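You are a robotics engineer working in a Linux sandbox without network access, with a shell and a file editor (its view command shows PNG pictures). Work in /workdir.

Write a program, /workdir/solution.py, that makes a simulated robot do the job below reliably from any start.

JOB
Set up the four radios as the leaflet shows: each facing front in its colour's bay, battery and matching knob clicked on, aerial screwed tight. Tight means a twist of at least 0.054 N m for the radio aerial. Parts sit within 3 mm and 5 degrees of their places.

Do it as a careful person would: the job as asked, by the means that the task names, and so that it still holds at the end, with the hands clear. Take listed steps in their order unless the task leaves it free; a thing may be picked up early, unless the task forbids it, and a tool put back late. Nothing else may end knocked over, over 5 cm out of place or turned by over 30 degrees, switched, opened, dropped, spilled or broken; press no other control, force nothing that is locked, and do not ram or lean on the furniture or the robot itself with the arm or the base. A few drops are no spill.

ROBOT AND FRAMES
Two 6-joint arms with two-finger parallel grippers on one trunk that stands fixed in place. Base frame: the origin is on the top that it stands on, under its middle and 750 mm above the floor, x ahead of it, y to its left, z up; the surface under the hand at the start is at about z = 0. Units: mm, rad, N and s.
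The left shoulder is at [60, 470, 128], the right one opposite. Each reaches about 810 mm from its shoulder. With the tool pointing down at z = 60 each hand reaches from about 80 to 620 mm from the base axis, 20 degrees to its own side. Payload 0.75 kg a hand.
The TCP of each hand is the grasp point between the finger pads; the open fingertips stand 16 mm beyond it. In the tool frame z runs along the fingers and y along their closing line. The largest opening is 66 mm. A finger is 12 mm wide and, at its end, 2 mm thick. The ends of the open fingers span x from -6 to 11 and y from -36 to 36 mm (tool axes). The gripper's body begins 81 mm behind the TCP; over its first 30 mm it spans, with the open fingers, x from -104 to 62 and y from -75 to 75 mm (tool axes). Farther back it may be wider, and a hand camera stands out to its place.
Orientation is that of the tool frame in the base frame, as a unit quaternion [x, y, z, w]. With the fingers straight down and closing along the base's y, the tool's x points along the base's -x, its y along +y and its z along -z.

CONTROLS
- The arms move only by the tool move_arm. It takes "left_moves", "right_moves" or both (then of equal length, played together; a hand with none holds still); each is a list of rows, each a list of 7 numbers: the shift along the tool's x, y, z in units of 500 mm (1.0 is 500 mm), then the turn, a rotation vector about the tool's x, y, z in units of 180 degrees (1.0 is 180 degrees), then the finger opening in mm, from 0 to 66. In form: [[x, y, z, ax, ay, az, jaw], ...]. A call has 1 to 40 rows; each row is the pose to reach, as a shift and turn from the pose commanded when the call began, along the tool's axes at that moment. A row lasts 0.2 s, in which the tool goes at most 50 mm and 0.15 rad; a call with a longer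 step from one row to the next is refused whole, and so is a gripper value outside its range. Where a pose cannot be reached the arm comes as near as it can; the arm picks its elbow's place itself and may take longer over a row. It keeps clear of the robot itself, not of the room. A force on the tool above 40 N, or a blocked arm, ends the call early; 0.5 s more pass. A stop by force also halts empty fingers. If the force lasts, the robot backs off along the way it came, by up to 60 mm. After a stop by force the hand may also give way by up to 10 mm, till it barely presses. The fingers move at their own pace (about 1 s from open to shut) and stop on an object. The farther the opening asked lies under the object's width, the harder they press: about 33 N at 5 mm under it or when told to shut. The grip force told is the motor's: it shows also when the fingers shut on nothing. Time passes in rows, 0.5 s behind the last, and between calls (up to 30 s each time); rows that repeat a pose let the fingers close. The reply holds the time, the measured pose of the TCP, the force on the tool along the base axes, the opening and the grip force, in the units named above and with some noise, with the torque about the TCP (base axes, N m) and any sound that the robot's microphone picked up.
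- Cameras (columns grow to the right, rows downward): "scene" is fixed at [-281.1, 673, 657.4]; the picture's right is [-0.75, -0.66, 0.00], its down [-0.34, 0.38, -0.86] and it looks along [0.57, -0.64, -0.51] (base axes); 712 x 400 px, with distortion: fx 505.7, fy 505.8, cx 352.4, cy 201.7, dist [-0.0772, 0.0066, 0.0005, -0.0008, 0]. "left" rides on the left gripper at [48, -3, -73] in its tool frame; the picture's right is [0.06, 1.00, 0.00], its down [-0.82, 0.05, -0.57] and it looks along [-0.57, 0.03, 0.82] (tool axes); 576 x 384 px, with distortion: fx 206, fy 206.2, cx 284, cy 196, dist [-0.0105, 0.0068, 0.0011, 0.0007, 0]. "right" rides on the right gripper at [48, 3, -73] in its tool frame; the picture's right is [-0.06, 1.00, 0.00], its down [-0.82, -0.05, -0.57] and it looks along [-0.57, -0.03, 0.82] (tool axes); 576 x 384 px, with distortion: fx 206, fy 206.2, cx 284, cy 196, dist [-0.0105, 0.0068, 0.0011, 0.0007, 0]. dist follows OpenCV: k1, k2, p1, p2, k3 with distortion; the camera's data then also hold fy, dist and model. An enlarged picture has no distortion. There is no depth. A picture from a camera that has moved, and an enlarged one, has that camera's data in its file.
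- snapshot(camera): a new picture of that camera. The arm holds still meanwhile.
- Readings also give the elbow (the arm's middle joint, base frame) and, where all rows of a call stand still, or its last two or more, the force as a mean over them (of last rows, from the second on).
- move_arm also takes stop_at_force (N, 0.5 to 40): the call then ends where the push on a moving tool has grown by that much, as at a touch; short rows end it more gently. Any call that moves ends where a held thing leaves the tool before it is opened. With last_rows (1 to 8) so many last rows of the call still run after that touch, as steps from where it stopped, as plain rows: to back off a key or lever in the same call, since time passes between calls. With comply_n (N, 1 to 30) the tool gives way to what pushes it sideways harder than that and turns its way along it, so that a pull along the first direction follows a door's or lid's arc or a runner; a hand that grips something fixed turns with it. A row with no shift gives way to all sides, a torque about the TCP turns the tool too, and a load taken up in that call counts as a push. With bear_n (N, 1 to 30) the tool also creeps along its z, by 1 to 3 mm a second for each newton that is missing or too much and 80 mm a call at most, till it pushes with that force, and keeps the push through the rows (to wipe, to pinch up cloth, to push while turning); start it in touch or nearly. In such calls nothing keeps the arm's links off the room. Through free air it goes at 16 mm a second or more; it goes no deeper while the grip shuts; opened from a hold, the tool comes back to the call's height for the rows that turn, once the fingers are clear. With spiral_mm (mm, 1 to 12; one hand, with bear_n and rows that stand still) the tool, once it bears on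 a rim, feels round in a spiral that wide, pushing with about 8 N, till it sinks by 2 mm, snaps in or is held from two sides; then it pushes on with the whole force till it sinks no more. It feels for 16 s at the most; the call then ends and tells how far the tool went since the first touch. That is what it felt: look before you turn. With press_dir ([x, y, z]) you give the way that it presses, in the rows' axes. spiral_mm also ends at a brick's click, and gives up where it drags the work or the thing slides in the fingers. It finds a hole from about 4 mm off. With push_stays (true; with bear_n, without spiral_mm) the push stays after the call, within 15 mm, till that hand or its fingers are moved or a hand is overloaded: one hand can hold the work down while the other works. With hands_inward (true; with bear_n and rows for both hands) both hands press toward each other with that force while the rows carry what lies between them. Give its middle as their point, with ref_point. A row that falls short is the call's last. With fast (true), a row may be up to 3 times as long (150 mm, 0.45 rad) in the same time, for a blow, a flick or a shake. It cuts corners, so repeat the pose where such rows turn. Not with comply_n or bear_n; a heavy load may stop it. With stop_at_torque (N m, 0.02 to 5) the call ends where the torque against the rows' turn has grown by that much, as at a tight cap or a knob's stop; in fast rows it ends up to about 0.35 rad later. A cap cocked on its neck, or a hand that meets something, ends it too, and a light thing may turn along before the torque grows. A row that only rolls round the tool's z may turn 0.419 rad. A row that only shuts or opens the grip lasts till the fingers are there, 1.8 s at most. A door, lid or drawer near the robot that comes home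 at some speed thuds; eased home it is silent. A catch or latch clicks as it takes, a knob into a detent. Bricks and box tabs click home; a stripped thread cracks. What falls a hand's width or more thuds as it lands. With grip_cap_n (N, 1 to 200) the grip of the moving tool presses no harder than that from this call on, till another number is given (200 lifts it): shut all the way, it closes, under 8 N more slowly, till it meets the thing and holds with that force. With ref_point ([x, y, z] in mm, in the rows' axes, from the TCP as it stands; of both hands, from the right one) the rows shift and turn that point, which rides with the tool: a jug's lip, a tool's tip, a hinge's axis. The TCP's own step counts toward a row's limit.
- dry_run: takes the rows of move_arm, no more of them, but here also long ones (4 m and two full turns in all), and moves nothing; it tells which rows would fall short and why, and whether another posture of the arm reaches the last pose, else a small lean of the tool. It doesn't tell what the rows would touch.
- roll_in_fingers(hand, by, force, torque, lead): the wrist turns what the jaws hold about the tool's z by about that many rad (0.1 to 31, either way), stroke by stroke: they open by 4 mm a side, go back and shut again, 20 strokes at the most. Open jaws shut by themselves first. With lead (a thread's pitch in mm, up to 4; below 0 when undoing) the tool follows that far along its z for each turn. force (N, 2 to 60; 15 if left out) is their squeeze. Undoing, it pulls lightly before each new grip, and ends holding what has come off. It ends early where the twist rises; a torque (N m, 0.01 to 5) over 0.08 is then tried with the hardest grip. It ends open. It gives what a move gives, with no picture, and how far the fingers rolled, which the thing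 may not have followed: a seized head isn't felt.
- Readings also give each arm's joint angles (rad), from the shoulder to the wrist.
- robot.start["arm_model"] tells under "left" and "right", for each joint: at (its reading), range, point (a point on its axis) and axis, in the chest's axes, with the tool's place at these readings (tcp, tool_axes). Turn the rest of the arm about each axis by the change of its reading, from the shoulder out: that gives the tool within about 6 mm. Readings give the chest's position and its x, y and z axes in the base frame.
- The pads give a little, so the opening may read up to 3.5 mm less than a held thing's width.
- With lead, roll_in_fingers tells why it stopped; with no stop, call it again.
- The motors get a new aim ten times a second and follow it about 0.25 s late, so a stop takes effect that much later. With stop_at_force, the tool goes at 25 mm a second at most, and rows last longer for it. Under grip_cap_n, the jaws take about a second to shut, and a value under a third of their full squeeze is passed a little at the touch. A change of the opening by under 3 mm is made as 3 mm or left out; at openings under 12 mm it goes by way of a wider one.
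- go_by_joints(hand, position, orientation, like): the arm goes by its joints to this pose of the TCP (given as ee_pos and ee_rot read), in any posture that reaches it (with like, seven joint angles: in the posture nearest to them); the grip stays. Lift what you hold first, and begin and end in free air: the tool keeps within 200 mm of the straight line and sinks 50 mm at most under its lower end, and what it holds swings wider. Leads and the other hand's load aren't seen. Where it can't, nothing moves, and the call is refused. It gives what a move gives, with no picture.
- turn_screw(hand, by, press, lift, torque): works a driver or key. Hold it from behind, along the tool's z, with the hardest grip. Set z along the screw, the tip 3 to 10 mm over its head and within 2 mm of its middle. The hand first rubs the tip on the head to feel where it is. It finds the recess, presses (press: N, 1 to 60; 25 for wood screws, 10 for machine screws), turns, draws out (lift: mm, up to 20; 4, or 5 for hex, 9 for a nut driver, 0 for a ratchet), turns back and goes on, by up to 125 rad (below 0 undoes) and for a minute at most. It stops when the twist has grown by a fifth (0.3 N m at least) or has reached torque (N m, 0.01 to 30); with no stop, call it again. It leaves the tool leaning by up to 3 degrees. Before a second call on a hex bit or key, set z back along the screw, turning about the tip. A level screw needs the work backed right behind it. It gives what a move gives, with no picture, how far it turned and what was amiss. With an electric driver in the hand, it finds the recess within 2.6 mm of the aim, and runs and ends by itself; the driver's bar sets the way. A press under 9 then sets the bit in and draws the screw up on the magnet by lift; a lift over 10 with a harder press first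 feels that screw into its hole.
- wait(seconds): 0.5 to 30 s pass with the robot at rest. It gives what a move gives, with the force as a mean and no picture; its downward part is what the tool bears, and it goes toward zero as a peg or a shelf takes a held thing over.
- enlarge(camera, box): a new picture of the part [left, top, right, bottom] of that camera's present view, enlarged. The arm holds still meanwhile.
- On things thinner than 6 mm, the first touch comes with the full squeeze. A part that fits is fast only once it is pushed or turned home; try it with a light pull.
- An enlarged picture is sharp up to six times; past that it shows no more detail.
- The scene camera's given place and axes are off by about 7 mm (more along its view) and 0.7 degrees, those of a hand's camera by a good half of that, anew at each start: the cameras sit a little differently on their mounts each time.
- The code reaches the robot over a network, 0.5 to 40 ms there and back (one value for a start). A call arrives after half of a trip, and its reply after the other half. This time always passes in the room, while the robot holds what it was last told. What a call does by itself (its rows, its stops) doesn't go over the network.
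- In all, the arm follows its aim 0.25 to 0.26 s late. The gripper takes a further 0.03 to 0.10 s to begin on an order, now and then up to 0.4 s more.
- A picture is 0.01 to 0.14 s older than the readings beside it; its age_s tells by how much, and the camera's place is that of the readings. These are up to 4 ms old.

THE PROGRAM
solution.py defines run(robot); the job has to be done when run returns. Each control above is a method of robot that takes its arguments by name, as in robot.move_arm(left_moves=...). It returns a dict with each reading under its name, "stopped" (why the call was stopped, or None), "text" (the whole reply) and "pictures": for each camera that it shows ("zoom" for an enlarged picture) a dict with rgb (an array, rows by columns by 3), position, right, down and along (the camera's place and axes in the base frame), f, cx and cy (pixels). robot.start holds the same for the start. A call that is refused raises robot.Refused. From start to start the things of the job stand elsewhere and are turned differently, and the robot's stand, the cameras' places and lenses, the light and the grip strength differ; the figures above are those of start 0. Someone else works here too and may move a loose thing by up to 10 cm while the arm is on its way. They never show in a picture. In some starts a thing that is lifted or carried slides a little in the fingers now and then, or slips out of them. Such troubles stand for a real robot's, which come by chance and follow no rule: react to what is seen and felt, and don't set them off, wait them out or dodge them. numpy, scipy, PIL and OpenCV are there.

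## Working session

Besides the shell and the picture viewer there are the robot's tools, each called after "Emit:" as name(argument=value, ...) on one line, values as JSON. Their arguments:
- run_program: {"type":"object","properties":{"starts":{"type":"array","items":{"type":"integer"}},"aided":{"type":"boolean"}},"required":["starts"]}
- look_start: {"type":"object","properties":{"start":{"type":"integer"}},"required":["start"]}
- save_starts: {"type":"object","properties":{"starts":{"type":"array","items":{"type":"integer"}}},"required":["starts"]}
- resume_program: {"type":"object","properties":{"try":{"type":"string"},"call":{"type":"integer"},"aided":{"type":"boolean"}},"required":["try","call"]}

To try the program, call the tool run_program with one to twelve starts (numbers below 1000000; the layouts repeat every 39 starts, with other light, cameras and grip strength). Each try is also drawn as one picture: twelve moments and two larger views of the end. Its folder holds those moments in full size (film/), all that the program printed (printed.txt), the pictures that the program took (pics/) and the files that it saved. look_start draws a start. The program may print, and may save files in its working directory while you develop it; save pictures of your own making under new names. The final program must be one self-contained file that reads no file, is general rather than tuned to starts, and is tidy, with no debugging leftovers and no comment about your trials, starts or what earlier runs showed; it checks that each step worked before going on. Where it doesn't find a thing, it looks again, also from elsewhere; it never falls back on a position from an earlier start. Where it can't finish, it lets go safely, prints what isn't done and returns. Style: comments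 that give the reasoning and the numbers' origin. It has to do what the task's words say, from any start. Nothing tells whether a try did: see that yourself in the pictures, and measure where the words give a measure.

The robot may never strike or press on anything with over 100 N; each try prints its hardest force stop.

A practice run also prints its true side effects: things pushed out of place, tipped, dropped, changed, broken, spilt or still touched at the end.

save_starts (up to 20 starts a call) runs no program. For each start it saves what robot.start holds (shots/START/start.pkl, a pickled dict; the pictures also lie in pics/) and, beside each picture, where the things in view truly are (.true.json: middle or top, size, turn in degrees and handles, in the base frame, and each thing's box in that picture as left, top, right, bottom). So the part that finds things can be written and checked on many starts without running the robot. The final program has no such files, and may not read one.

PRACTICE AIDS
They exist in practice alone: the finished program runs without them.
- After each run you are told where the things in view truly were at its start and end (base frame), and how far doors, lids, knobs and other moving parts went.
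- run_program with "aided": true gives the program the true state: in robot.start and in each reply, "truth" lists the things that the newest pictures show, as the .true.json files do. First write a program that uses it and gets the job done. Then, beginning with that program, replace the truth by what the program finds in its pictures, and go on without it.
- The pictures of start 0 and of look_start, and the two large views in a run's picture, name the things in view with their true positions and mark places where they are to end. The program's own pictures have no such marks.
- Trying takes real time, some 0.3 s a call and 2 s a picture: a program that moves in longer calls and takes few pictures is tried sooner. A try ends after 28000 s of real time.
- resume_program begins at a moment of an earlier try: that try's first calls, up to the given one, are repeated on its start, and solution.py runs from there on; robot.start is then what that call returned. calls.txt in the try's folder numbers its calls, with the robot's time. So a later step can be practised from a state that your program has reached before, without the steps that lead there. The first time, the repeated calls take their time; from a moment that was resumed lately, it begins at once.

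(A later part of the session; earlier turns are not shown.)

Emit:
run_program(starts=[197,198,199,200,201,202,203,204,205,206,207,208], aided=true)

```text
start 197: the program ran to its end; ended at 1080 s after 846 calls; force stops 0; side effects: none; picture: runs/061_start197/film.png
truly, at the start (base frame, mm): radio charger middle [246.0, -14.0, 17.0], turned -11.0 degrees; red crew radio middle [367.0, -422.0, 63.0], turned -90.0 degrees; yellow crew radio middle [343.0, 304.0, 63.0], turned 0.0 degrees; green crew radio middle [350.0, -299.0, 63.0], turned 12.0 degrees; blue crew radio middle [329.0, 194.0, 63.0], turned -94.0 degrees; radio battery middle [297.0, -422.0, 55.0], turned -90.0 degrees; radio aerial middle [223.0, -394.0, 40.0], turned -90.0 degrees; radio battery middle [267.0, 319.0, 55.0], turned -94.0 degrees; yellow channel knob middle [184.0, 176.0, 18.0], turned -94.0 degrees; radio aerial middle [196.0, 352.0, 40.0], turned -94.0 degrees; radio battery middle [297.0, -302.0, 55.0], turned -90.0 degrees; green channel knob middle [241.0, -458.0, 18.0], turned 115.0 degrees; radio aerial middle [223.0, -274.0, 40.0], turned -90.0 degrees; radio battery middle [259.0, 199.0, 55.0], turned -94.0 degrees; blue channel knob middle [227.0, -344.0, 18.0], turned 37.0 degrees; radio aerial middle [188.0, 232.0, 40.0], turned -94.0 degrees
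truly, at the end (base frame, mm): radio charger middle [245.0, -14.0, 17.0], turned -11.0 degrees; red crew radio middle [133.0, 22.0, 66.0], turned -10.0 degrees; yellow crew radio middle [209.0, 7.0, 66.0], turned -10.0 degrees; green crew radio middle [287.0, -7.0, 66.0], turned -10.0 degrees; blue crew radio middle [363.0, -22.0, 66.0], turned -10.0 degrees; radio battery middle [365.0, -11.0, 64.0], turned -10.0 degrees; red channel knob middle [145.0, 10.0, 119.0], turned 47.0 degrees; radio aerial middle [349.0, -29.0, 141.0], turned -35.0 degrees; radio battery middle [135.0, 33.0, 64.0], turned -10.0 degrees; yellow channel knob middle [221.0, -4.0, 119.0], turned 46.0 degrees; radio aerial middle [119.0, 15.0, 141.0], turned 37.0 degrees; radio battery middle [289.0, 4.0, 64.0], turned -10.0 degrees; green channel knob middle [298.0, -19.0, 119.0], turned -180.0 degrees; radio aerial middle [273.0, -14.0, 141.0], turned -64.0 degrees; radio battery middle [211.0, 18.0, 64.0], turned -11.0 degrees; blue channel knob middle [375.0, -33.0, 119.0], turned 73.0 degrees
All four radios are set up.

start 198: the program ran to its end; ended at 1201 s after 928 calls; force stops 0; side effects: none; picture: runs/061_start198/film.png
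truly, at the start (base frame, mm): radio charger middle [303.0, 9.0, 17.0], turned -90.0 degrees; red crew radio middle [343.0, -384.0, 63.0], turned -20.0 degrees; yellow crew radio middle [367.0, 372.0, 63.0], turned -90.0 degrees; green crew radio middle [335.0, -249.0, 63.0], turned 81.0 degrees; blue crew radio middle [352.0, 232.0, 63.0], turned 163.0 degrees; radio battery middle [283.0, -367.0, 55.0], turned -94.0 degrees; red channel knob middle [228.0, 328.0, 18.0], turned 12.0 degrees; radio aerial middle [211.0, -334.0, 40.0], turned -94.0 degrees; radio battery middle [297.0, 372.0, 55.0], turned -90.0 degrees; yellow channel knob middle [223.0, 224.0, 18.0], turned -90.0 degrees; radio aerial middle [223.0, 400.0, 40.0], turned -90.0 degrees; radio battery middle [290.0, -247.0, 55.0], turned -94.0 degrees; green channel knob middle [207.0, -390.0, 18.0], turned -94.0 degrees; radio aerial middle [219.0, -214.0, 40.0], turned -94.0 degrees; radio battery middle [297.0, 252.0, 55.0], turned -90.0 degrees; blue channel knob middle [215.0, -270.0, 18.0], turned -94.0 degrees
truly, at the end (base frame, mm): radio charger middle [304.0, 9.0, 17.0], turned -90.0 degrees; red crew radio middle [318.0, 126.0, 66.0], turned -89.0 degrees; yellow crew radio middle [318.0, 48.0, 66.0], turned -89.0 degrees; green crew radio middle [318.0, -30.0, 66.0], turned -90.0 degrees; blue crew radio middle [317.0, -108.0, 66.0], turned -90.0 degrees; radio battery middle [329.0, -108.0, 64.0], turned -90.0 degrees; red channel knob middle [309.0, 112.0, 119.0], turned 22.0 degrees; radio aerial middle [308.0, -96.0, 141.0], turned -134.0 degrees; radio battery middle [329.0, 126.0, 64.0], turned -89.0 degrees; yellow channel knob middle [309.0, 34.0, 119.0], turned -29.0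 degrees; radio aerial middle [309.0, 138.0, 141.0], turned -55.0 degrees; radio battery middle [329.0, -30.0, 64.0], turned -90.0 degrees; green channel knob middle [309.0, -44.0, 119.0], turned -123.0 degrees; radio aerial middle [309.0, -18.0, 141.0], turned -146.0 degrees; radio battery middle [329.0, 48.0, 64.0], turned -89.0 degrees; blue channel knob middle [309.0, -122.0, 119.0], turned -138.0 degrees
All four radios are set up.

start 199: the program ran to its end; ended at 1270 s after 951 calls; force stops 0; side effects: none; picture: runs/061_start199/film.png
truly, at the start (base frame, mm): radio charger middle [260.0, -6.0, 17.0], turned -109.0 degrees; red crew radio middle [367.0, -372.0, 63.0], turned -90.0 degrees; yellow crew radio middle [374.0, 371.0, 63.0], turned -87.0 degrees; green crew radio middle [367.0, -252.0, 63.0], turned -90.0 degrees; blue crew radio middle [379.0, 251.0, 63.0], turned -87.0 degrees; radio battery middle [297.0, -372.0, 55.0], turned -90.0 degrees; red channel knob middle [231.0, 337.0, 18.0], turned -87.0 degrees; radio aerial middle [223.0, -344.0, 40.0], turned -90.0 degrees; radio battery middle [303.0, 368.0, 55.0], turned -87.0 degrees; radio aerial middle [228.0, 393.0, 40.0], turned -87.0 degrees; radio battery middle [297.0, -252.0, 55.0], turned -90.0 degrees; green channel knob middle [223.0, -400.0, 18.0], turned -90.0 degrees; radio aerial middle [223.0, -224.0, 40.0], turned -90.0 degrees; radio battery middle [309.0, 248.0, 55.0], turned -87.0 degrees; blue channel knob middle [223.0, -280.0, 18.0], turned -90.0 degrees; pen cap middle [619.0, -303.0, 102.0], turned 27.0 degrees
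truly, at the end (base frame, mm): radio charger middle [260.0, -6.0, 17.0], turned -109.0 degrees; red crew radio middle [311.0, 99.0, 66.0], turned -108.0 degrees; yellow crew radio middle [286.0, 26.0, 66.0], turned -109.0 degrees; green crew radio middle [260.0, -48.0, 66.0], turned -108.0 degrees; blue crew radio middle [235.0, -122.0, 66.0], turned -109.0 degrees; radio battery middle [246.0, -125.0, 64.0], turned -109.0 degrees; red channel knob middle [299.0, 89.0, 119.0], turned -109.0 degrees; radio aerial middle [231.0, -107.0, 141.0], turned -150.0 degrees; radio battery middle [322.0, 96.0, 64.0], turned -108.0 degrees; yellow channel knob middle [273.0, 16.0, 119.0], turned -77.0 degrees; radio aerial middle [282.0, 41.0, 141.0], turned -73.0 degrees; radio battery middle [271.0, -52.0, 64.0], turned -109.0 degrees; green channel knob middle [248.0, -58.0, 119.0], turned -123.0 degrees; radio aerial middle [256.0, -33.0, 141.0], turned -162.0 degrees; radio battery middle [297.0, 22.0, 64.0], turned -109.0 degrees; blue channel knob middle [222.0, -132.0, 119.0], turned -154.0 degrees
All four radios are set up.

start 200: the program ran to its end; ended at 1166 s after 928 calls; force stops 0; side effects: none; picture: runs/061_start200/film.png
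truly, at the start (base frame, mm): radio charger middle [270.0, 2.0, 17.0], turned -114.0 degrees; red crew radio middle [351.0, -381.0, 63.0], turned 56.0 degrees; yellow crew radio middle [354.0, 369.0, 63.0], turned 129.0 degrees; green crew radio middle [352.0, -251.0, 63.0], turned -128.0 degrees; blue crew radio middle [380.0, 271.0, 63.0], turned -36.0 degrees; radio battery middle [297.0, -372.0, 55.0], turned -90.0 degrees; red channel knob middle [235.0, 370.0, 18.0], turned -173.0 degrees; radio aerial middle [223.0, -344.0, 40.0], turned -90.0 degrees; radio battery middle [297.0, 372.0, 55.0], turned -90.0 degrees; yellow channel knob middle [223.0, 224.0, 18.0], turned -90.0 degrees; radio aerial middle [223.0, 400.0, 40.0], turned -90.0 degrees; radio battery middle [297.0, -252.0, 55.0], turned -90.0 degrees; green channel knob middle [223.0, -400.0, 18.0], turned -90.0 degrees; radio aerial middle [223.0, -224.0, 40.0], turned -90.0 degrees; radio battery middle [297.0, 252.0, 55.0], turned -90.0 degrees; blue channel knob middle [223.0, -280.0, 18.0], turned -90.0 degrees
truly, at the end (base frame, mm): radio charger middle [270.0, 2.0, 17.0], turned -114.0 degrees; red crew radio middle [330.0, 103.0, 66.0], turned -113.0 degrees; yellow crew radio middle [299.0, 32.0, 66.0], turned -113.0 degrees; green crew radio middle [267.0, -40.0, 66.0], turned -113.0 degrees; blue crew radio middle [235.0, -111.0, 66.0], turned -113.0 degrees; radio battery middle [245.0, -115.0, 64.0], turned -113.0 degrees; red channel knob middle [317.0, 94.0, 119.0], turned 57.0 degrees; radio aerial middle [232.0, -96.0, 141.0], turned -140.0 degrees; radio battery middle [309.0, 27.0, 64.0], turned -113.0 degrees; yellow channel knob middle [285.0, 23.0, 119.0], turned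 -47.0 degrees; radio aerial middle [327.0, 118.0, 141.0], turned -95.0 degrees; radio battery middle [277.0, -44.0, 64.0], turned -113.0 degrees; green channel knob middle [253.0, -48.0, 119.0], turned -116.0 degrees; radio aerial middle [263.0, -25.0, 141.0], turned -153.0 degrees; radio battery middle [341.0, 98.0, 64.0], turned -113.0 degrees; blue channel knob middle [221.0, -120.0, 119.0], turned -159.0 degrees
All four radios are set up.

start 201: the program ran to its end; ended at 1277 s after 990 calls; force stops 0; side effects: none; picture: runs/061_start201/film.png
truly, at the start (base frame, mm): radio charger middle [234.0, 45.0, 17.0], turned -32.0 degrees; red crew radio middle [355.0, -311.0, 63.0], turned 73.0 degrees; yellow crew radio middle [353.0, 408.0, 63.0], turned 2.0 degrees; green crew radio middle [372.0, -204.0, 63.0], turned -91.0 degrees; blue crew radio middle [358.0, 299.0, 63.0], turned -88.0 degrees; radio battery middle [299.0, -322.0, 55.0], turned -91.0 degrees; red channel knob middle [210.0, 385.0, 18.0], turned -88.0 degrees; radio aerial middle [226.0, -292.0, 40.0], turned -91.0 degrees; radio battery middle [283.0, 416.0, 55.0], turned -88.0 degrees; yellow channel knob middle [205.0, 275.0, 18.0], turned 19.0 degrees; radio aerial middle [208.0, 441.0, 40.0], turned -88.0 degrees; radio battery middle [302.0, -202.0, 55.0], turned -91.0 degrees; green channel knob middle [225.0, -348.0, 18.0], turned -91.0 degrees; radio aerial middle [229.0, -172.0, 40.0], turned -91.0 degrees; radio battery middle [287.0, 296.0, 55.0], turned -88.0 degrees; blue channel knob middle [235.0, -209.0, 18.0], turned -2.0 degrees
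truly, at the end (base frame, mm): radio charger middle [235.0, 45.0, 17.0], turned -32.0 degrees; red crew radio middle [142.0, 119.0, 66.0], turned -31.0 degrees; yellow crew radio middle [209.0, 78.0, 66.0], turned -31.0 degrees; green crew radio middle [275.0, 37.0, 66.0], turned -31.0 degrees; blue crew radio middle [341.0, -4.0, 66.0], turned -31.0 degrees; radio battery middle [347.0, 5.0, 64.0], turned -31.0 degrees; red channel knob middle [149.0, 104.0, 119.0], turned 16.0 degrees; radio aerial middle [326.0, -6.0, 141.0], turned -73.0 degrees; radio battery middle [148.0, 129.0, 64.0], turned -31.0 degrees; yellow channel knob middle [216.0, 63.0, 119.0], turned 136.0 degrees; radio aerial middle [127.0, 117.0, 141.0], turned -14.0 degrees; radio battery middle [281.0, 46.0, 64.0], turned -31.0 degrees; green channel knob middle [282.0, 22.0, 119.0], turned -77.0 degrees; radio aerial middle [260.0, 35.0, 141.0], turned -89.0 degrees; radio battery middle [215.0, 88.0, 64.0], turned -32.0 degrees; blue channel knob middle [348.0, -19.0, 119.0], turned -17.0 degrees
All four radios are set up.

start 202: the program ran to its end; ended at 1186 s after 891 calls; force stops 0; side effects: none; picture: runs/061_start202/film.png
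truly, at the start (base frame, mm): radio charger middle [258.0, 0.0, 17.0], turned 97.0 degrees; red crew radio middle [367.0, -372.0, 63.0], turned -90.0 degrees; yellow crew radio middle [367.0, 372.0, 63.0], turned -90.0 degrees; green crew radio middle [367.0, -252.0, 63.0], turned -90.0 degrees; blue crew radio middle [367.0, 252.0, 63.0], turned -90.0 degrees; radio battery middle [297.0, -372.0, 55.0], turned -90.0 degrees; red channel knob middle [223.0, 344.0, 18.0], turned -90.0 degrees; radio aerial middle [223.0, -344.0, 40.0], turned -90.0 degrees; radio battery middle [297.0, 372.0, 55.0], turned -90.0 degrees; yellow channel knob middle [223.0, 224.0, 18.0], turned -90.0 degrees; radio aerial middle [223.0, 400.0, 40.0], turned -90.0 degrees; radio battery middle [297.0, -252.0, 55.0], turned -90.0 degrees; green channel knob middle [223.0, -400.0, 18.0], turned -90.0 degrees; radio aerial middle [223.0, -224.0, 40.0], turned -90.0 degrees; radio battery middle [297.0, 252.0, 55.0], turned -90.0 degrees; blue channel knob middle [223.0, -280.0, 18.0], turned -90.0 degrees
truly, at the end (base frame, mm): radio charger middle [258.0, 0.0, 17.0], turned 97.0 degrees; red crew radio middle [259.0, -118.0, 66.0], turned 98.0 degrees; yellow crew radio middle [249.0, -40.0, 66.0], turned 98.0 degrees; green crew radio middle [239.0, 37.0, 66.0], turned 98.0 degrees; blue crew radio middle [229.0, 115.0, 66.0], turned 98.0 degrees; radio battery middle [238.0, -42.0, 64.0], turned 98.0 degrees; red channel knob middle [266.0, -103.0, 119.0], turned -19.0 degrees; radio aerial middle [260.0, -51.0, 141.0], turned 56.0 degrees; radio battery middle [228.0, 36.0, 64.0], turned 98.0 degrees; yellow channel knob middle [256.0, -25.0, 119.0], turned 143.0 degrees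; radio aerial middle [250.0, 26.0, 141.0], turned 119.0 degrees; radio battery middle [248.0, -119.0, 64.0], turned 98.0 degrees; green channel knob middle [246.0, 52.0, 119.0], turned 52.0 degrees; radio aerial middle [270.0, -129.0, 141.0], turned 44.0 degrees; radio battery middle [218.0, 113.0, 64.0], turned 99.0 degrees; blue channel knob middle [236.0, 129.0, 119.0], turned -144.0 degrees
All four radios are set up.

start 203: the program ran to its end; ended at 1414 s after 1050 calls; force stops 0; side effects: none; picture: runs/061_start203/film.png
truly, at the start (base frame, mm): radio charger middle [231.0, -46.0, 17.0], turned 167.0 degrees; red crew radio middle [383.0, -373.0, 63.0], turned -90.0 degrees; yellow crew radio middle [367.0, 372.0, 63.0], turned -90.0 degrees; green crew radio middle [382.0, -253.0, 63.0], turned -90.0 degrees; blue crew radio middle [367.0, 252.0, 63.0], turned -90.0 degrees; radio battery middle [312.0, -373.0, 55.0], turned -90.0 degrees; radio aerial middle [239.0, -345.0, 40.0], turned -90.0 degrees; radio battery middle [297.0, 372.0, 55.0], turned -90.0 degrees; yellow channel knob middle [207.0, 208.0, 18.0], turned -40.0 degrees; radio aerial middle [223.0, 400.0, 40.0], turned -90.0 degrees; radio battery middle [312.0, -253.0, 55.0], turned -90.0 degrees; green channel knob middle [239.0, -401.0, 18.0], turned -90.0 degrees; radio aerial middle [238.0, -225.0, 40.0], turned -90.0 degrees; radio battery middle [297.0, 252.0, 55.0], turned -90.0 degrees; blue channel knob middle [238.0, -281.0, 18.0], turned -90.0 degrees; radio aerial middle [223.0, 280.0, 40.0], turned -90.0 degrees
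truly, at the end (base frame, mm): radio charger middle [231.0, -46.0, 17.0], turned 167.0 degrees; red crew radio middle [342.0, -87.0, 66.0], turned 168.0 degrees; yellow crew radio middle [266.0, -69.0, 66.0], turned 168.0 degrees; green crew radio middle [190.0, -51.0, 66.0], turned 167.0 degrees; blue crew radio middle [114.0, -33.0, 66.0], turned 168.0 degrees; radio battery middle [263.0, -80.0, 64.0], turned 167.0 degrees; red channel knob middle [330.0, -75.0, 119.0], turned 63.0 degrees; radio aerial middle [280.0, -63.0, 141.0], turned 162.0 degrees; radio battery middle [187.0, -62.0, 64.0], turned 167.0 degrees; yellow channel knob middle [255.0, -57.0, 119.0], turned -82.0 degrees; radio aerial middle [204.0, -45.0, 141.0], turned -48.0 degrees; radio battery middle [339.0, -98.0, 64.0], turned 167.0 degrees; green channel knob middle [178.0, -39.0, 119.0], turned 148.0 degrees; radio aerial middle [356.0, -81.0, 141.0], turned 110.0 degrees; radio battery middle [111.0, -44.0, 64.0], turned 168.0 degrees; blue channel knob middle [103.0, -21.0, 119.0], turned 104.0 degrees
All four radios are set up.

start 204: the program ran to its end; ended at 1076 s after 843 calls; force stops 0; side effects: none; picture: runs/061_start204/film.png
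truly, at the start (base frame, mm): radio charger middle [255.0, -67.0, 17.0], turned -90.0 degrees; red crew radio middle [367.0, -422.0, 63.0], turned -90.0 degrees; yellow crew radio middle [367.0, 322.0, 63.0], turned -90.0 degrees; green crew radio middle [367.0, -302.0, 63.0], turned -90.0 degrees; blue crew radio middle [361.0, 194.0, 63.0], turned -4.0 degrees; radio battery middle [297.0, -422.0, 55.0], turned -90.0 degrees; red channel knob middle [223.0, 294.0, 18.0], turned -90.0 degrees; radio aerial middle [223.0, -394.0, 40.0], turned -90.0 degrees; radio battery middle [297.0, 322.0, 55.0], turned -90.0 degrees; yellow channel knob middle [228.0, 159.0, 18.0], turned -2.0 degrees; radio aerial middle [223.0, 350.0, 40.0], turned -90.0 degrees; radio battery middle [297.0, -302.0, 55.0], turned -90.0 degrees; green channel knob middle [223.0, -450.0, 18.0], turned -90.0 degrees; radio aerial middle [223.0, -274.0, 40.0], turned -90.0 degrees; radio battery middle [297.0, 202.0, 55.0], turned -90.0 degrees; blue channel knob middle [223.0, -330.0, 18.0], turned -90.0 degrees
truly, at the end (base frame, mm): radio charger middle [256.0, -66.0, 17.0], turned -90.0 degrees; red crew radio middle [270.0, 51.0, 66.0], turned -89.0 degrees; yellow crew radio middle [270.0, -27.0, 66.0], turned -89.0 degrees; green crew radio middle [270.0, -105.0, 66.0], turned -90.0 degrees; blue crew radio middle [270.0, -183.0, 66.0], turned -90.0 degrees; radio battery middle [281.0, -183.0, 64.0], turned -89.0 degrees; red channel knob middle [261.0, 37.0, 119.0], turned -45.0 degrees; radio aerial middle [261.0, -171.0, 141.0], turned -113.0 degrees; radio battery middle [281.0, 51.0, 64.0], turned -89.0 degrees; yellow channel knob middle [261.0, -41.0, 119.0], turned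 71.0 degrees; radio aerial middle [260.0, 63.0, 141.0], turned -38.0 degrees; radio battery middle [281.0, -105.0, 64.0], turned -90.0 degrees; green channel knob middle [261.0, -119.0, 119.0], turned -91.0 degrees; radio aerial middle [261.0, -93.0, 141.0], turned -131.0 degrees; radio battery middle [281.0, -27.0, 64.0], turned -89.0 degrees; blue channel knob middle [261.0, -197.0, 119.0], turned -135.0 degrees
All four radios are set up.

start 205: the program ran to its end; ended at 1274 s after 924 calls; force stops 0; side effects: none; picture: runs/061_start205/film.png
truly, at the start (base frame, mm): radio charger middle [240.0, 63.0, 17.0], turned 155.0 degrees; red crew radio middle [373.0, -309.0, 63.0], turned -88.0 degrees; yellow crew radio middle [351.0, 415.0, 63.0], turned -90.0 degrees; green crew radio middle [368.0, -189.0, 63.0], turned -88.0 degrees; blue crew radio middle [336.0, 304.0, 63.0], turned -69.0 degrees; radio battery middle [303.0, -312.0, 55.0], turned -88.0 degrees; red channel knob middle [207.0, 386.0, 18.0], turned -90.0 degrees; radio aerial middle [228.0, -287.0, 40.0], turned -88.0 degrees; radio battery middle [280.0, 414.0, 55.0], turned -90.0 degrees; yellow channel knob middle [208.0, 266.0, 18.0], turned -90.0 degrees; radio aerial middle [206.0, 442.0, 40.0], turned -90.0 degrees; radio battery middle [298.0, -192.0, 55.0], turned -88.0 degrees; green channel knob middle [230.0, -343.0, 18.0], turned -88.0 degrees; radio aerial middle [223.0, -167.0, 40.0], turned -88.0 degrees; radio battery middle [281.0, 294.0, 55.0], turned -90.0 degrees; blue channel knob middle [242.0, -204.0, 18.0], turned 177.0 degrees
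truly, at the end (base frame, mm): radio charger middle [242.0, 1.0, 17.0], turned 178.0 degrees; red crew radio middle [358.0, -18.0, 66.0], turned 178.0 degrees; yellow crew radio middle [280.0, -15.0, 66.0], turned 179.0 degrees; green crew radio middle [202.0, -11.0, 66.0], turned 178.0 degrees; blue crew radio middle [124.0, -8.0, 66.0], turned 179.0 degrees; radio battery middle [280.0, -26.0, 64.0], turned 179.0 degrees; red channel knob middle [345.0, -9.0, 119.0], turned -136.0 degrees; radio aerial middle [293.0, -6.0, 141.0], turned 121.0 degrees; radio battery middle [201.0, -23.0, 64.0], turned 178.0 degrees; yellow channel knob middle [267.0, -6.0, 119.0], turned -100.0 degrees; radio aerial middle [215.0, -3.0, 141.0], turned -164.0 degrees; radio battery middle [358.0, -30.0, 64.0], turned 178.0 degrees; green channel knob middle [189.0, -2.0, 119.0], turned 114.0 degrees; radio aerial middle [371.0, -10.0, 141.0], turned 144.0 degrees; radio battery middle [124.0, -20.0, 64.0], turned 178.0 degrees; blue channel knob middle [111.0, 1.0, 119.0], turned 160.0 degrees
All four radios are set up.

start 206: the program ran to its end; ended at 1529 s after 1116 calls; force stops 0; side effects: none; picture: runs/061_start206/film.png
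truly, at the start (base frame, mm): radio charger middle [242.0, -51.0, 17.0], turned 90.0 degrees; red crew radio middle [352.0, -417.0, 63.0], turned -91.0 degrees; yellow crew radio middle [367.0, 322.0, 63.0], turned -90.0 degrees; green crew radio middle [359.0, -320.0, 63.0], turned 172.0 degrees; blue crew radio middle [367.0, 202.0, 63.0], turned -90.0 degrees; radio battery middle [281.0, -415.0, 55.0], turned -91.0 degrees; red channel knob middle [223.0, 294.0, 18.0], turned -90.0 degrees; radio aerial middle [208.0, -385.0, 40.0], turned -91.0 degrees; radio battery middle [297.0, 322.0, 55.0], turned -90.0 degrees; yellow channel knob middle [223.0, 174.0, 18.0], turned -90.0 degrees; radio battery middle [284.0, -295.0, 55.0], turned -91.0 degrees; green channel knob middle [217.0, -423.0, 18.0], turned 164.0 degrees; radio aerial middle [211.0, -265.0, 40.0], turned -91.0 degrees; radio battery middle [297.0, 202.0, 55.0], turned -90.0 degrees; blue channel knob middle [210.0, -321.0, 18.0], turned -91.0 degrees; radio aerial middle [223.0, 230.0, 40.0], turned -90.0 degrees
truly, at the end (base frame, mm): radio charger middle [242.0, -51.0, 17.0], turned 90.0 degrees; red crew radio middle [227.0, -168.0, 66.0], turned 91.0 degrees; yellow crew radio middle [228.0, -90.0, 66.0], turned 91.0 degrees; green crew radio middle [228.0, -12.0, 66.0], turned 90.0 degrees; blue crew radio middle [229.0, 66.0, 66.0], turned 91.0 degrees; radio battery middle [216.0, -90.0, 64.0], turned 91.0 degrees; red channel knob middle [236.0, -154.0, 119.0], turned -45.0 degrees; radio aerial middle [237.0, -102.0, 141.0], turned 64.0 degrees; radio battery middle [217.0, -12.0, 64.0], turned 90.0 degrees; yellow channel knob middle [237.0, -76.0, 119.0], turned -44.0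 degrees; radio aerial middle [237.0, -25.0, 141.0], turned 125.0 degrees; radio battery middle [216.0, -168.0, 64.0], turned 91.0 degrees; green channel knob middle [237.0, 1.0, 119.0], turned -31.0 degrees; radio aerial middle [236.0, -180.0, 141.0], turned 35.0 degrees; radio battery middle [217.0, 66.0, 64.0], turned 90.0 degrees; blue channel knob middle [238.0, 80.0, 119.0], turned -73.0 degrees
All four radios are set up.

start 207: the program ran to its end; ended at 1484 s after 1028 calls; force stops 0; side effects: none; picture: runs/061_start207/film.png
truly, at the start (base frame, mm): radio charger middle [238.0, 22.0, 17.0], turned 180.0 degrees; red crew radio middle [354.0, -366.0, 63.0], turned -91.0 degrees; yellow crew radio middle [367.0, 372.0, 63.0], turned -90.0 degrees; green crew radio middle [355.0, -246.0, 63.0], turned -91.0 degrees; blue crew radio middle [377.0, 242.0, 63.0], turned 7.0 degrees; radio battery middle [283.0, -365.0, 55.0], turned -91.0 degrees; red channel knob middle [208.0, 333.0, 18.0], turned 116.0 degrees; radio aerial middle [210.0, -336.0, 40.0], turned -91.0 degrees; radio battery middle [297.0, 372.0, 55.0], turned -90.0 degrees; yellow channel knob middle [223.0, 224.0, 18.0], turned -90.0 degrees; radio battery middle [285.0, -245.0, 55.0], turned -91.0 degrees; green channel knob middle [215.0, -373.0, 18.0], turned 149.0 degrees; radio aerial middle [212.0, -216.0, 40.0], turned -91.0 degrees; radio battery middle [297.0, 252.0, 55.0], turned -90.0 degrees; radio aerial middle [223.0, 280.0, 40.0], turned -90.0 degrees; crew radio parts board middle [283.0, -305.0, 12.0], turned -91.0 degrees
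truly, at the end (base frame, mm): radio charger middle [238.0, 23.0, 17.0], turned 180.0 degrees; red crew radio middle [355.0, 8.0, 66.0], turned -179.0 degrees; yellow crew radio middle [277.0, 8.0, 66.0], turned -180.0 degrees; green crew radio middle [199.0, 8.0, 66.0], turned 180.0 degrees; blue crew radio middle [121.0, 9.0, 66.0], turned -179.0 degrees; radio battery middle [277.0, -3.0, 64.0], turned -179.0 degrees; red channel knob middle [342.0, 17.0, 119.0], turned 71.0 degrees; radio aerial middle [134.0, 18.0, 141.0], turned 160.0 degrees; radio battery middle [355.0, -3.0, 64.0], turned -179.0 degrees; yellow channel knob middle [263.0, 17.0, 119.0], turned -119.0 degrees; radio aerial middle [368.0, 18.0, 141.0], turned -145.0 degrees; radio battery middle [199.0, -3.0, 64.0], turned -180.0 degrees; green channel knob middle [185.0, 17.0, 119.0], turned 5.0 degrees; radio aerial middle [289.0, 17.0, 141.0], turned 126.0 degrees; radio battery middle [121.0, -3.0, 64.0], turned -179.0 degrees; blue channel knob middle [108.0, 18.0, 119.0], turned 163.0 degrees
All four radios are set up.

start 208: the program ran to its end; ended at 1434 s after 1074 calls; force stops 0; side effects: none; picture: runs/061_start208/film.png
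truly, at the start (base frame, mm): radio charger middle [237.0, 70.0, 17.0], turned 27.0 degrees; red crew radio middle [332.0, -302.0, 63.0], turned 120.0 degrees; yellow crew radio middle [383.0, 412.0, 63.0], turned -153.0 degrees; green crew radio middle [337.0, -202.0, 63.0], turned -93.0 degrees; blue crew radio middle [383.0, 320.0, 63.0], turned -33.0 degrees; radio battery middle [261.0, -318.0, 55.0], turned -93.0 degrees; red channel knob middle [209.0, 377.0, 18.0], turned -55.0 degrees; radio aerial middle [189.0, -286.0, 40.0], turned -93.0 degrees; radio battery middle [297.0, 422.0, 55.0], turned -90.0 degrees; yellow channel knob middle [223.0, 274.0, 18.0], turned -90.0 degrees; radio aerial middle [223.0, 450.0, 40.0], turned -90.0 degrees; radio battery middle [267.0, -198.0, 55.0], turned -93.0 degrees; green channel knob middle [177.0, -321.0, 18.0], turned -153.0 degrees; radio aerial middle [195.0, -167.0, 40.0], turned -93.0 degrees; radio battery middle [297.0, 302.0, 55.0], turned -90.0 degrees; blue channel knob middle [192.0, -223.0, 18.0], turned -93.0 degrees
truly, at the end (base frame, mm): radio charger middle [237.0, 70.0, 17.0], turned 27.0 degrees; red crew radio middle [126.0, 30.0, 66.0], turned 28.0 degrees; yellow crew radio middle [195.0, 65.0, 66.0], turned 28.0 degrees; green crew radio middle [265.0, 100.0, 66.0], turned 28.0 degrees; blue crew radio middle [335.0, 136.0, 66.0], turned 27.0 degrees; radio battery middle [190.0, 75.0, 64.0], turned 27.0 degrees; red channel knob middle [142.0, 28.0, 119.0], turned 112.0 degrees; radio aerial middle [189.0, 51.0, 141.0], turned -30.0 degrees; radio battery middle [260.0, 110.0, 64.0], turned 28.0 degrees; yellow channel knob middle [212.0, 63.0, 119.0], turned 53.0 degrees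; radio aerial middle [258.0, 86.0, 141.0], turned 4.0 degrees; radio battery middle [121.0, 40.0, 64.0], turned 27.0 degrees; green channel knob middle [281.0, 98.0, 119.0], turned 6.0 degrees; radio aerial middle [119.0, 16.0, 141.0], turned -43.0 degrees; radio battery middle [329.0, 146.0, 64.0], turned 27.0 degrees; blue channel knob middle [351.0, 134.0, 119.0], turned 107.0 degrees
All four radios are set up.
```

```bash
cd /workdir; python dev/events.py 061 9
```

```text
== 061_start197 done 16 spirals 7 pushes 8 calls 846
   323 MOVED blue crew radio [362. -25.  67.] -> [363. -21.  66.] yaw -11.0 tilt 0
== 061_start198 done 16 spirals 4 pushes 8 calls 928
   557 MOVED red channel knob [228. 328.  18.] -> [265. 280.  18.] yaw 13.0 tilt 0
   558 MISHAP the red knob is not where it was __init__ pick
   584 FOUND AGAIN red knob [270.4 280.2 17.5] tilt 0 yaw 172 buried 0.0
   584 IDENT 4 views merit 0.93 [270.4 280.2 19. ] tilt 0
   895 MOVED yellow channel knob [308.  33. 120.] -> [312.  33. 120.] yaw -30.0 tilt 2
   918 MOVED yellow channel knob [308.  34. 122.] -> [308.  39. 121.] yaw -29.0 tilt 3
== 061_start199 done 16 spirals 10 pushes 8 calls 951
   70 !! move_arm ['stopped in row 5 (right hand): the held thing left the tool; the commanded pose is now the measured one']
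   70 MISHAP the red radio is not in the fingers any more __init__ dropped
   70 SLID red crew radio 84 at [ 365. -372.   63.] tilt 0
   98 FOUND AGAIN red radio [ 368.1 -372.1 62.2] tilt 0 yaw -90 buried 0.0
   98 IDENT 4 views merit 0.75 [ 368.1 -372.3 64. ] tilt 0
   581 MOVED red channel knob [231. 337.  18.] -> [265. 284.  18.] yaw -93.0 tilt 2
   582 MISHAP the red knob is not where it was __init__ pick
   583 MOVED red channel knob [265. 284.  18.] -> [270. 275.  18.] yaw -90.0 tilt 0
   609 FOUND AGAIN red knob [274. 275. 17.5] tilt 0 yaw 0 buried 0.0
== 061_start200 done 16 spirals 6 pushes 8 calls 928
   481 MOVED green channel knob [ 223. -400.   18.] -> [ 251. -372.   18.] yaw -94.0 tilt 3
   482 MISHAP the green knob is not where it was __init__ pick
   483 MOVED green channel knob [ 251. -372.   18.] -> [ 264. -360.   18.] yaw -95.0 tilt 0
   511 FOUND AGAIN green knob [ 273.1 -365.4 17.5] tilt 0 yaw 176 buried 0.0
   511 IDENT 4 views merit 0.90 [ 273.1 -365.4 21. ] tilt 0
== 061_start201 done 16 spirals 7 pushes 8 calls 990
   1 !! move_arm ['head pan, tilt: [0.047, 0.941]']
   2 !! move_arm ['head pan, tilt: [0.047, 0.941]']
   3 !! move_arm ['head pan, tilt: [0.047, 0.941]']
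   5 !! move_arm ['head pan, tilt: [0.047, 0.941]']
   7 !! move_arm ['head pan, tilt: [0.047, 0.941]']
   9 !! move_arm ['head pan, tilt: [0.047, 0.941]']
   10 !! move_arm ['head pan, tilt: [0.047, 0.941]']
   12 !! move_arm ['head pan, tilt: [0.047, 0.941]']
   14 !! move_arm ['head pan, tilt: [0.047, 0.941]']
== 061_start202 done 16 spirals 6 pushes 8 calls 891
   150 SLID yellow crew radio 6 at [246. -37. 184.] tilt 5
== 061_start203 done 16 spirals 7 pushes 8 calls 1050
   111 SLID green crew radio 5 at [189. -52. 193.] tilt 0
   155 picked False left yellow radio w 65.8 None
   170 SLID yellow crew radio -5 at [261. -61. 192.] tilt 9
   392 SLID radio battery 7 at [110. -51. 180.] tilt 2
   783 !! move_arm ['heard: thud', 'stopped in row 11 (left hand): the held thing left the tool; the commanded pose is now the measured one']
   783 MISHAP the aerial is not in the fingers any more __init__ dropped
   783 MOVED radio aerial [280. -63. 141.] -> [293.  87.   7.] yaw 49.0 tilt 90
   819 FOUND AGAIN aerial [287.4 89.2 7.9] tilt 90 yaw 50 buried 0.0
   819 IDENT 3 views merit 0.91 [287.4 89.2 7.9] tilt 90
== 061_start204 done 16 spirals 6 pushes 8 calls 843
   616 MOVED green channel knob [ 260. -119.  119.] -> [ 263. -114.  121.] yaw -91.0 tilt 3
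== 061_start205 done 16 spirals 8 pushes 8 calls 924
   191 SLID blue crew radio 5 at [127. 101. 100.] tilt 1
   639 MOVED radio battery [336. -10.  78.] -> [337.  -9.  73.] yaw 155.0 tilt 1
   639 MOVED red crew radio [341.   2.  84.] -> [342.   1.  75.] yaw 155.0 tilt 0
   722 MOVED blue channel knob [165. -42. 159.] -> [111.   1. 119.] yaw 160.0 tilt 0
   722 MOVED blue crew radio [128. 100.  66.] -> [124.  -8.  66.] yaw 178.0 tilt 0
   722 MOVED green channel knob [190.  79. 121.] -> [189.  -2. 119.] yaw 114.0 tilt 0
   722 MOVED green crew radio [199.  66.  66.] -> [202. -11.  66.] yaw 178.0 tilt 0
   722 MOVED radio aerial [285.  37. 143.] -> [293.  -7. 143.] yaw -35.0 tilt 0
   722 MOVED radio aerial [357.   3. 144.] -> [371. -10. 141.] yaw 144.0 tilt 0
== 061_start206 done 16 spirals 10 pushes 8 calls 1116
   549 MOVED blue channel knob [109.  47.  19.] -> [59. 80.  9.] yaw -77.0 tilt 0
   550 MISHAP the blue knob is not where it was __init__ pick
   577 FOUND AGAIN blue knob [63.9 77.6 8.5] tilt 0 yaw 8 buried 0.0
   577 IDENT 3 views merit 0.91 [63.9 77.6 9. ] tilt 0
   581 TURN blue knob left merit 15.9 open 30.5 pick z [-3.9 -5.1 -7.7] x up 0.64 goal [115. 255. 0.] tilt 0 z [ 6.2 -1.7 -7.7]
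   1008 MOVED green channel knob [237.   2. 120.] -> [238.  -3. 120.] yaw -31.0 tilt 2
== 061_start207 done 16 spirals 5 pushes 8 calls 1028
   71 !! move_arm ['heard: thud', 'stopped in row 7 (right hand): the held thing left the tool; the commanded pose is now the measured one']
   71 MISHAP the red radio is not in the fingers any more __init__ dropped
   71 SLID red crew radio 128 at [ 355. -367.   63.] tilt 0
   109 FOUND AGAIN red radio [ 362. -374. 62.2] tilt 0 yaw -92 buried 0.0
   109 IDENT 4 views merit 0.80 [ 361.9 -373.9 64.1] tilt 0
   279 !! move_arm ['stopped in row 6 (right hand): the held thing left the tool; the commanded pose is now the measured one']
   279 MISHAP the battery is not in the fingers any more __init__ dropped
   279 SLID radio battery 100 at [ 286. -245.   55.] tilt 0
   308 FOUND AGAIN battery [ 294.1 -250.7 55. ] tilt 0 yaw -92 buried 13.5
== 061_start208 done 16 spirals 9 pushes 8 calls 1074
   179 SLID yellow crew radio 7 at [196.  65. 190.] tilt 1
   538 MOVED blue channel knob [ 192. -223.   18.] -> [ 218. -257.   18.] yaw -115.0 tilt 1
   539 MISHAP the blue knob is not where it was __init__ pick
   540 MOVED blue channel knob [ 218. -257.   18.] -> [ 231. -275.   18.] yaw -119.0 tilt 0
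   563 FOUND AGAIN blue knob [ 231.2 -269.9 17.5] tilt 0 yaw -8 buried 0.0
   563 IDENT 4 views merit 0.92 [ 231.2 -269.9 19.8] tilt 0
   848 MOVED yellow channel knob [211.  63. 121.] -> [211.  67. 120.] yaw 51.0 tilt 2
   900 !! move_arm ['stopped in row 9 (left hand): the held thing left the tool; the commanded pose is now the measured one']
   900 MISHAP the aerial is not in the fingers any more __init__ dropped
```

```bash
cd /workdir; python dev/events.py 061_start205 40 | tail -32; grep -n "install aerial" runs/061_start205/log.txt; awk -F'[][]' '$2>=600 && $2<=790' runs/061_start205/log.txt | cut -c1-170
```

```text
== 061_start205 done 16 spirals 8 pushes 8 calls 924
   191 SLID blue crew radio 5 at [127. 101. 100.] tilt 1
   639 MOVED radio battery [336. -10.  78.] -> [337.  -9.  73.] yaw 155.0 tilt 1
   639 MOVED red crew radio [341.   2.  84.] -> [342.   1.  75.] yaw 155.0 tilt 0
   722 MOVED blue channel knob [165. -42. 159.] -> [111.   1. 119.] yaw 160.0 tilt 0
   722 MOVED blue crew radio [128. 100.  66.] -> [124.  -8.  66.] yaw 178.0 tilt 0
   722 MOVED green channel knob [190.  79. 121.] -> [189.  -2. 119.] yaw 114.0 tilt 0
   722 MOVED green crew radio [199.  66.  66.] -> [202. -11.  66.] yaw 178.0 tilt 0
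   722 MOVED radio aerial [285.  37. 143.] -> [293.  -7. 143.] yaw -35.0 tilt 0
   722 MOVED radio aerial [357.   3. 144.] -> [371. -10. 141.] yaw 144.0 tilt 0
   722 MOVED radio battery [202. -23.  64.] -> [123. -20.  64.] yaw 177.0 tilt 0
   722 MOVED radio battery [265.  24.  64.] -> [279. -27.  64.] yaw 178.0 tilt 0
   722 MOVED radio battery [279. -27.  64.] -> [202. -23.  64.] yaw 178.0 tilt 0
   722 MOVED radio battery [336. -10.  64.] -> [358. -30.  64.] yaw 178.0 tilt 0
   722 MOVED radio charger [240.  63.  17.] -> [242.   1.  17.] yaw 178.0 tilt 0
   722 MOVED red channel knob [334.  13. 119.] -> [345.  -9. 119.] yaw -136.0 tilt 0
   722 MOVED red crew radio [341.   2.  66.] -> [358. -18.  66.] yaw 178.0 tilt 0
   722 MOVED yellow channel knob [261.  48. 127.] -> [267.  -6. 119.] yaw -101.0 tilt 0
   722 MOVED yellow crew radio [270.  35.  66.] -> [280. -15.  66.] yaw 178.0 tilt 0
   723 MISHAP the aerial is not where it was __init__ centre_on
   730 MISHAP the charger is not where it was __init__ check_carrier
   755 MOVED radio aerial [293.  -7. 143.] -> [297.  -6. 143.] yaw -145.0 tilt 2
   769 MISHAP the aerial of the yellow radio jams in its thread screw secure
   894 MOVED blue channel knob [111.   1. 119.] -> [111.  -3. 120.] yaw 160.0 tilt 3
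276:[605] install aerial red radio
312:[683] install aerial yellow radio
368:[791] install aerial green radio
403:[860] install aerial blue radio
[600]   !! move_arm ['heard: snap']
[602]      push [-0.8 -0.2  1. ] [0.1 0.2 0.2] steps 4 Fmax 18 lat 3 F [-0.9  1.5  3.6] True
[605]   done yellow knob [0. 0. 0. 0. 0. 0.]
[605] install aerial red radio
[610]     sight 126 aerial  sup 0.94 n 63 d [1.4 0.7 1.3 0.  0.1 0. ]
[617]     glide [-0.1 -0.3  0.4] [0.4 0.4 0.1] [0.4 0.7 2.1]
[620]     sight 127 aerial held sup 0.86 n 63 d [-0.5 -0.5  1.   0.5  0.2  0. ]
[620]   picked True right aerial w 12.7 [ 1.3  0.2 33.4]
[624]     sight 128 aerial held sup 0.97 n 63 d [ 0.2  0.1  0.1  0.1 -0.2 -0. ]
[625]     sight 129 red radio  sup 0.93 n 122 d [-1.7  1.4  1.8  0.2 -0.2  1.2]
[625]    rel [ 0.2 -0.5 25.3 -0.5  0.9]
[628]     glide [-0.3 -0.8 -1.9] [ 0.4  0.4 -0.1] [0.9 2.1 1.8]
[629]     sight 130 aerial held sup 0.98 n 63 d [-0.  0. -0. -0.  0. -0.]
[630]     sight 131 red radio  sup 0.92 n 111 d [ 0.2  0.1  0.5  0.2 -0.1  0.1]
[630]    rel [ 0.  -0.7 17.   0.3  0.6]
[635]     glide [-0.   0.3 -2. ] [ 0.8 -1.1 -0.1] [0.6 3.7 6.7]
[636]     sight 132 aerial held sup 0.98 n 63 d [-0.2 -0.1  0.  -0.3  0.4 -0. ]
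[637]     sight 133 red radio  sup 0.94 n 108 d [ 1.   0.3  0.1  0.1 -0.4  0.1]
[637]    rel [-0.3 -0.2  3.6  0.5 -0.5]
[638]      roll 0.25 -> 0.24 F [ 2.1  4.9 11.5] Tq -0.02 w 12.7 g 28.9
[643]     sight 134 aerial  sup 0.98 n 94 d [ 0.8 -1.   2.3  0.   0.2  0. ]
[646]      centred [ 1.  -0.4 17.6]
[648]      roll 5.7 -> 5.69 F [-1.4 -3.2 -4.5] Tq 0.0 w 12.7 g 28.9
[651]     sight 135 aerial  sup 1.00 n 94 d [-0.3  0.3  2.1 -0.   0.   0. ]
[654]      centred [ 0.7 -0.2 19.6]
[656]      roll 5.71 -> 5.7 F [ 1.1  0.7 -1.2] Tq -0.01 w 12.7 g 28.6
[659]     sight 136 aerial  sup 0.99 n 93 d [ 0.1  0.1 -2.6  0.2 -0.1 -0. ]
[663]      centred [ 1.5 -0.1 11.8]
[665]      roll 5.73 -> 5.72 F [-0.7 -0.6 -4.3] Tq -0.03 w 12.7 g 29.5
[668]     sight 137 aerial  sup 0.94 n 94 d [ 0.7  0.3 -0.8  0.1  0.   0. ]
[670]      centred [ 1.5  0.7 13.9]
[672]   !! move_arm ['stopped in row 11 (right hand): the torque grew by the amount asked; the commanded pose is now the measured one']
[672]      roll 5.69 -> 1.52 F [-1.6 -2.3 -2.6] Tq -0.15 w 12.7 g 29.2
[674]     sight 138 aerial  sup 0.99 n 95 d [-0.1 -1.3 -0.8 -0.2 -0.1  0. ]
[676]      centred [ 0.4 -0.  15.9]
[678]   !! move_arm ['stopped in row 3 (right hand): the torque grew by the amount asked; the commanded pose is now the measured one']
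[678]      roll 4.18 -> 0.07 F [1.4 2.7 6.1] Tq -0.08 w 12.6 g 28.4
[683]     sight 139 aerial  sup 1.00 n 94 d [-0.4 -0.1  0.2 -0.   0.1 -0. ]
[683]   done aerial [ 0.8 -1.6  0.3  0.2  0.2 -0. ]
[683] install aerial yellow radio
[686]     sight 140 aerial  sup 0.94 n 62 d [ 1.   1.3  1.3 -0.  -0.  -0. ]
[693]     glide [ 0.6 -0.4 -0.4] [ 0.5 -0.3 -0.2] [-0.2 -0.3  1.9]
[696]     sight 141 aerial held sup 0.84 n 67 d [-1.6 -2.4  1.9 -1.7  0.5  0. ]
[697]     sight 142 aerial held sup 0.92 n 73 d [-0.4 -0.5  0.4 -0.1 -0.   0. ]
[697]   picked True right aerial w 12.7 [ 6.1 -1.  33.2]
[701]     sight 143 aerial held sup 0.64 n 75 d [-1.5 -0.1  0.  -0.1  1.6 -0. ]
[702]     sight 144 aerial held sup 0.98 n 62 d [ 0.1  0.2 -0.1  0.1  0.   0. ]
[703]     sight 145 yellow radio  sup 0.81 n 171 d [-1.1  0.6  0.5  0.3  0.1 -0.2]
[703]    rel [ 1.7  4.9 27.   1.  -0.9]
[707]     glide [ 0.5 -0.7 -0.4] [ 1.8 -0.2 -0.3] [-2.7 -5.3 -2.6]
[708]     sight 146 aerial held sup 1.00 n 62 d [-0. -0. -0.  0.  0.  0.]
[709]     sight 147 yellow radio  sup 0.73 n 141 d [ 0.4 -0.   0.3  0.1 -0.1  0.1]
[709]    rel [ 0.6 -0.2 15.6  1.7  0.4]
[714]     glide [-0.1  0.  -3. ] [ 2.7 -1.3 -0.1] [-0.8 -2.8 -0.6]
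[715]   !! move_arm ['the right tool went since the first touch: [0.2, 0.7, -1.1]']
[715]      press 6 {'spiral_mm': 2} tip [290.2  35.2 113.8] F [ 3.4  2.3 14.6] w 12.8 t 953.6
[716]     sight 148 aerial held sup 0.98 n 61 d [ 0.3 -0.2  0.7 -0.7 -0.5  0. ]
[717]     sight 149 yellow radio  sup 0.77 n 140 d [-0.  -0.8  0.3  0.2  0.2 -0.7]
[717]    rel [-0.3 -0.6  3.1  1.3 -0.8]
[718]      roll 5.72 -> 5.73 F [ 1.2 -2.4  6.8] Tq 0.02 w 12.7 g 29.4
[723]     sight 150 aerial  sup 0.24 n 54 d [-10.1   0.5   0.    0.    0.   -0. ]
[723]   MISHAP the aerial is not where it was __init__ centre_on
[729]     sight 151 yellow radio  sup 0.32 n 145 d [-9.3  9.9 -0.3  0.   0.2 -7.1]
[730]     sight 152 charger  sup 0.10 n 247 d [-1.2 -1.4  0.1  0.   0.  -0.4]
[730]   MISHAP the charger is not where it was __init__ check_carrier
[735]     sight 153 charger  sup 0.89 n 188 d [ 0.9 -0.2 -0.8  0.  -0.1  0.1]
[736]     sight 154 charger  sup 1.00 n 105 d [ 0.8 -1.1 -0.5 -0.  -0.2  0.2]
[742]     sight 155 yellow radio  sup 0.88 n 121 d [ 0.2  0.8 -0.6 -0.1  0.1 -0. ]
[743]     sight 156 aerial  sup 0.98 n 94 d [ 0.5  0.3  1.2 -0.2  0.2 -0. ]
[746]     sight 157 aerial  sup 0.97 n 93 d [ 0.1 -0.  -0.   0.1  0.  -0. ]
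[747]      centred [ 1.6 -0.5 18.5]
[749]      roll 2.44 -> 2.43 F [ 2.  -3.1 -0.2] Tq 0.06 w 12.5 g 29.3
[752]     sight 158 aerial  sup 1.00 n 94 d [-0.1 -2.8  0.  -0.  -0.1  0. ]
[753]      centred [ 1.8  0.5 17.3]
[755]      roll 5.72 -> 5.71 F [ 3.3 -7.7 -0.6] Tq 0.0 w 12.8 g 28.5
[758]     sight 159 aerial  sup 0.98 n 95 d [-0.2  0.6 -0.4 -0.1 -0.  -0. ]
[760]      centred [ 0.9  0.5 16.7]
[762]   !! move_arm ['stopped in row 12 (left hand): the torque grew by the amount asked; the commanded pose is now the measured one']
[762]      roll 5.71 -> 1.64 F [ 0.3 -0.5  0.3] Tq -0.1 w 12.7 g 28.7
[764]     sight 160 aerial  sup 0.99 n 93 d [-0.9  0.7 -0.8  0.   0.   0. ]
[767]      centred [ 1.5  0.3 16.8]
[769]   !! move_arm ['stopped in row 3 (left hand): the torque grew by the amount asked; the commanded pose is now the measured one']
[769]      roll 4.07 -> 0.16 F [ 0.4  0.8 -0.3] Tq -0.13 w 12.6 g 28.8
[769]   MISHAP the aerial of the yellow radio jams in its thread screw secure
[776]     sight 161 yellow radio  sup 0.96 n 123 d [-0.7 -0.1 -0.1 -0.   0.1  0.1]
[777]     sight 162 aerial  sup 1.00 n 95 d [ 0.4  0.1  0.5 -0.1  0.1 -0. ]
[780]     sight 163 aerial  sup 0.98 n 93 d [ 0.2 -0.  -0.2  0.1 -0.  -0. ]
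[782]      centred [ 1.  -0.3 16.8]
[784]   !! move_arm ['stopped in row 3 (left hand): the torque grew by the amount asked; the commanded pose is now the measured one']
[784]      roll 2.44 -> 0.13 F [-1.2  2.4  0.2] Tq -0.11 w 12.5 g 29.0
[786]     sight 164 aerial  sup 0.98 n 94 d [ 0.6  0.1 -0.1 -0.  -0.  -0. ]
[786]      centred [ 0.4 -0.6 17.5]
[788]   !! move_arm ['stopped in row 3 (left hand): the torque grew by the amount asked; the commanded pose is now the measured one']
[788]      roll 2.33 -> 0.12 F [-1.5  2.4  0.5] Tq -0.11 w 12.7 g 29.2
```

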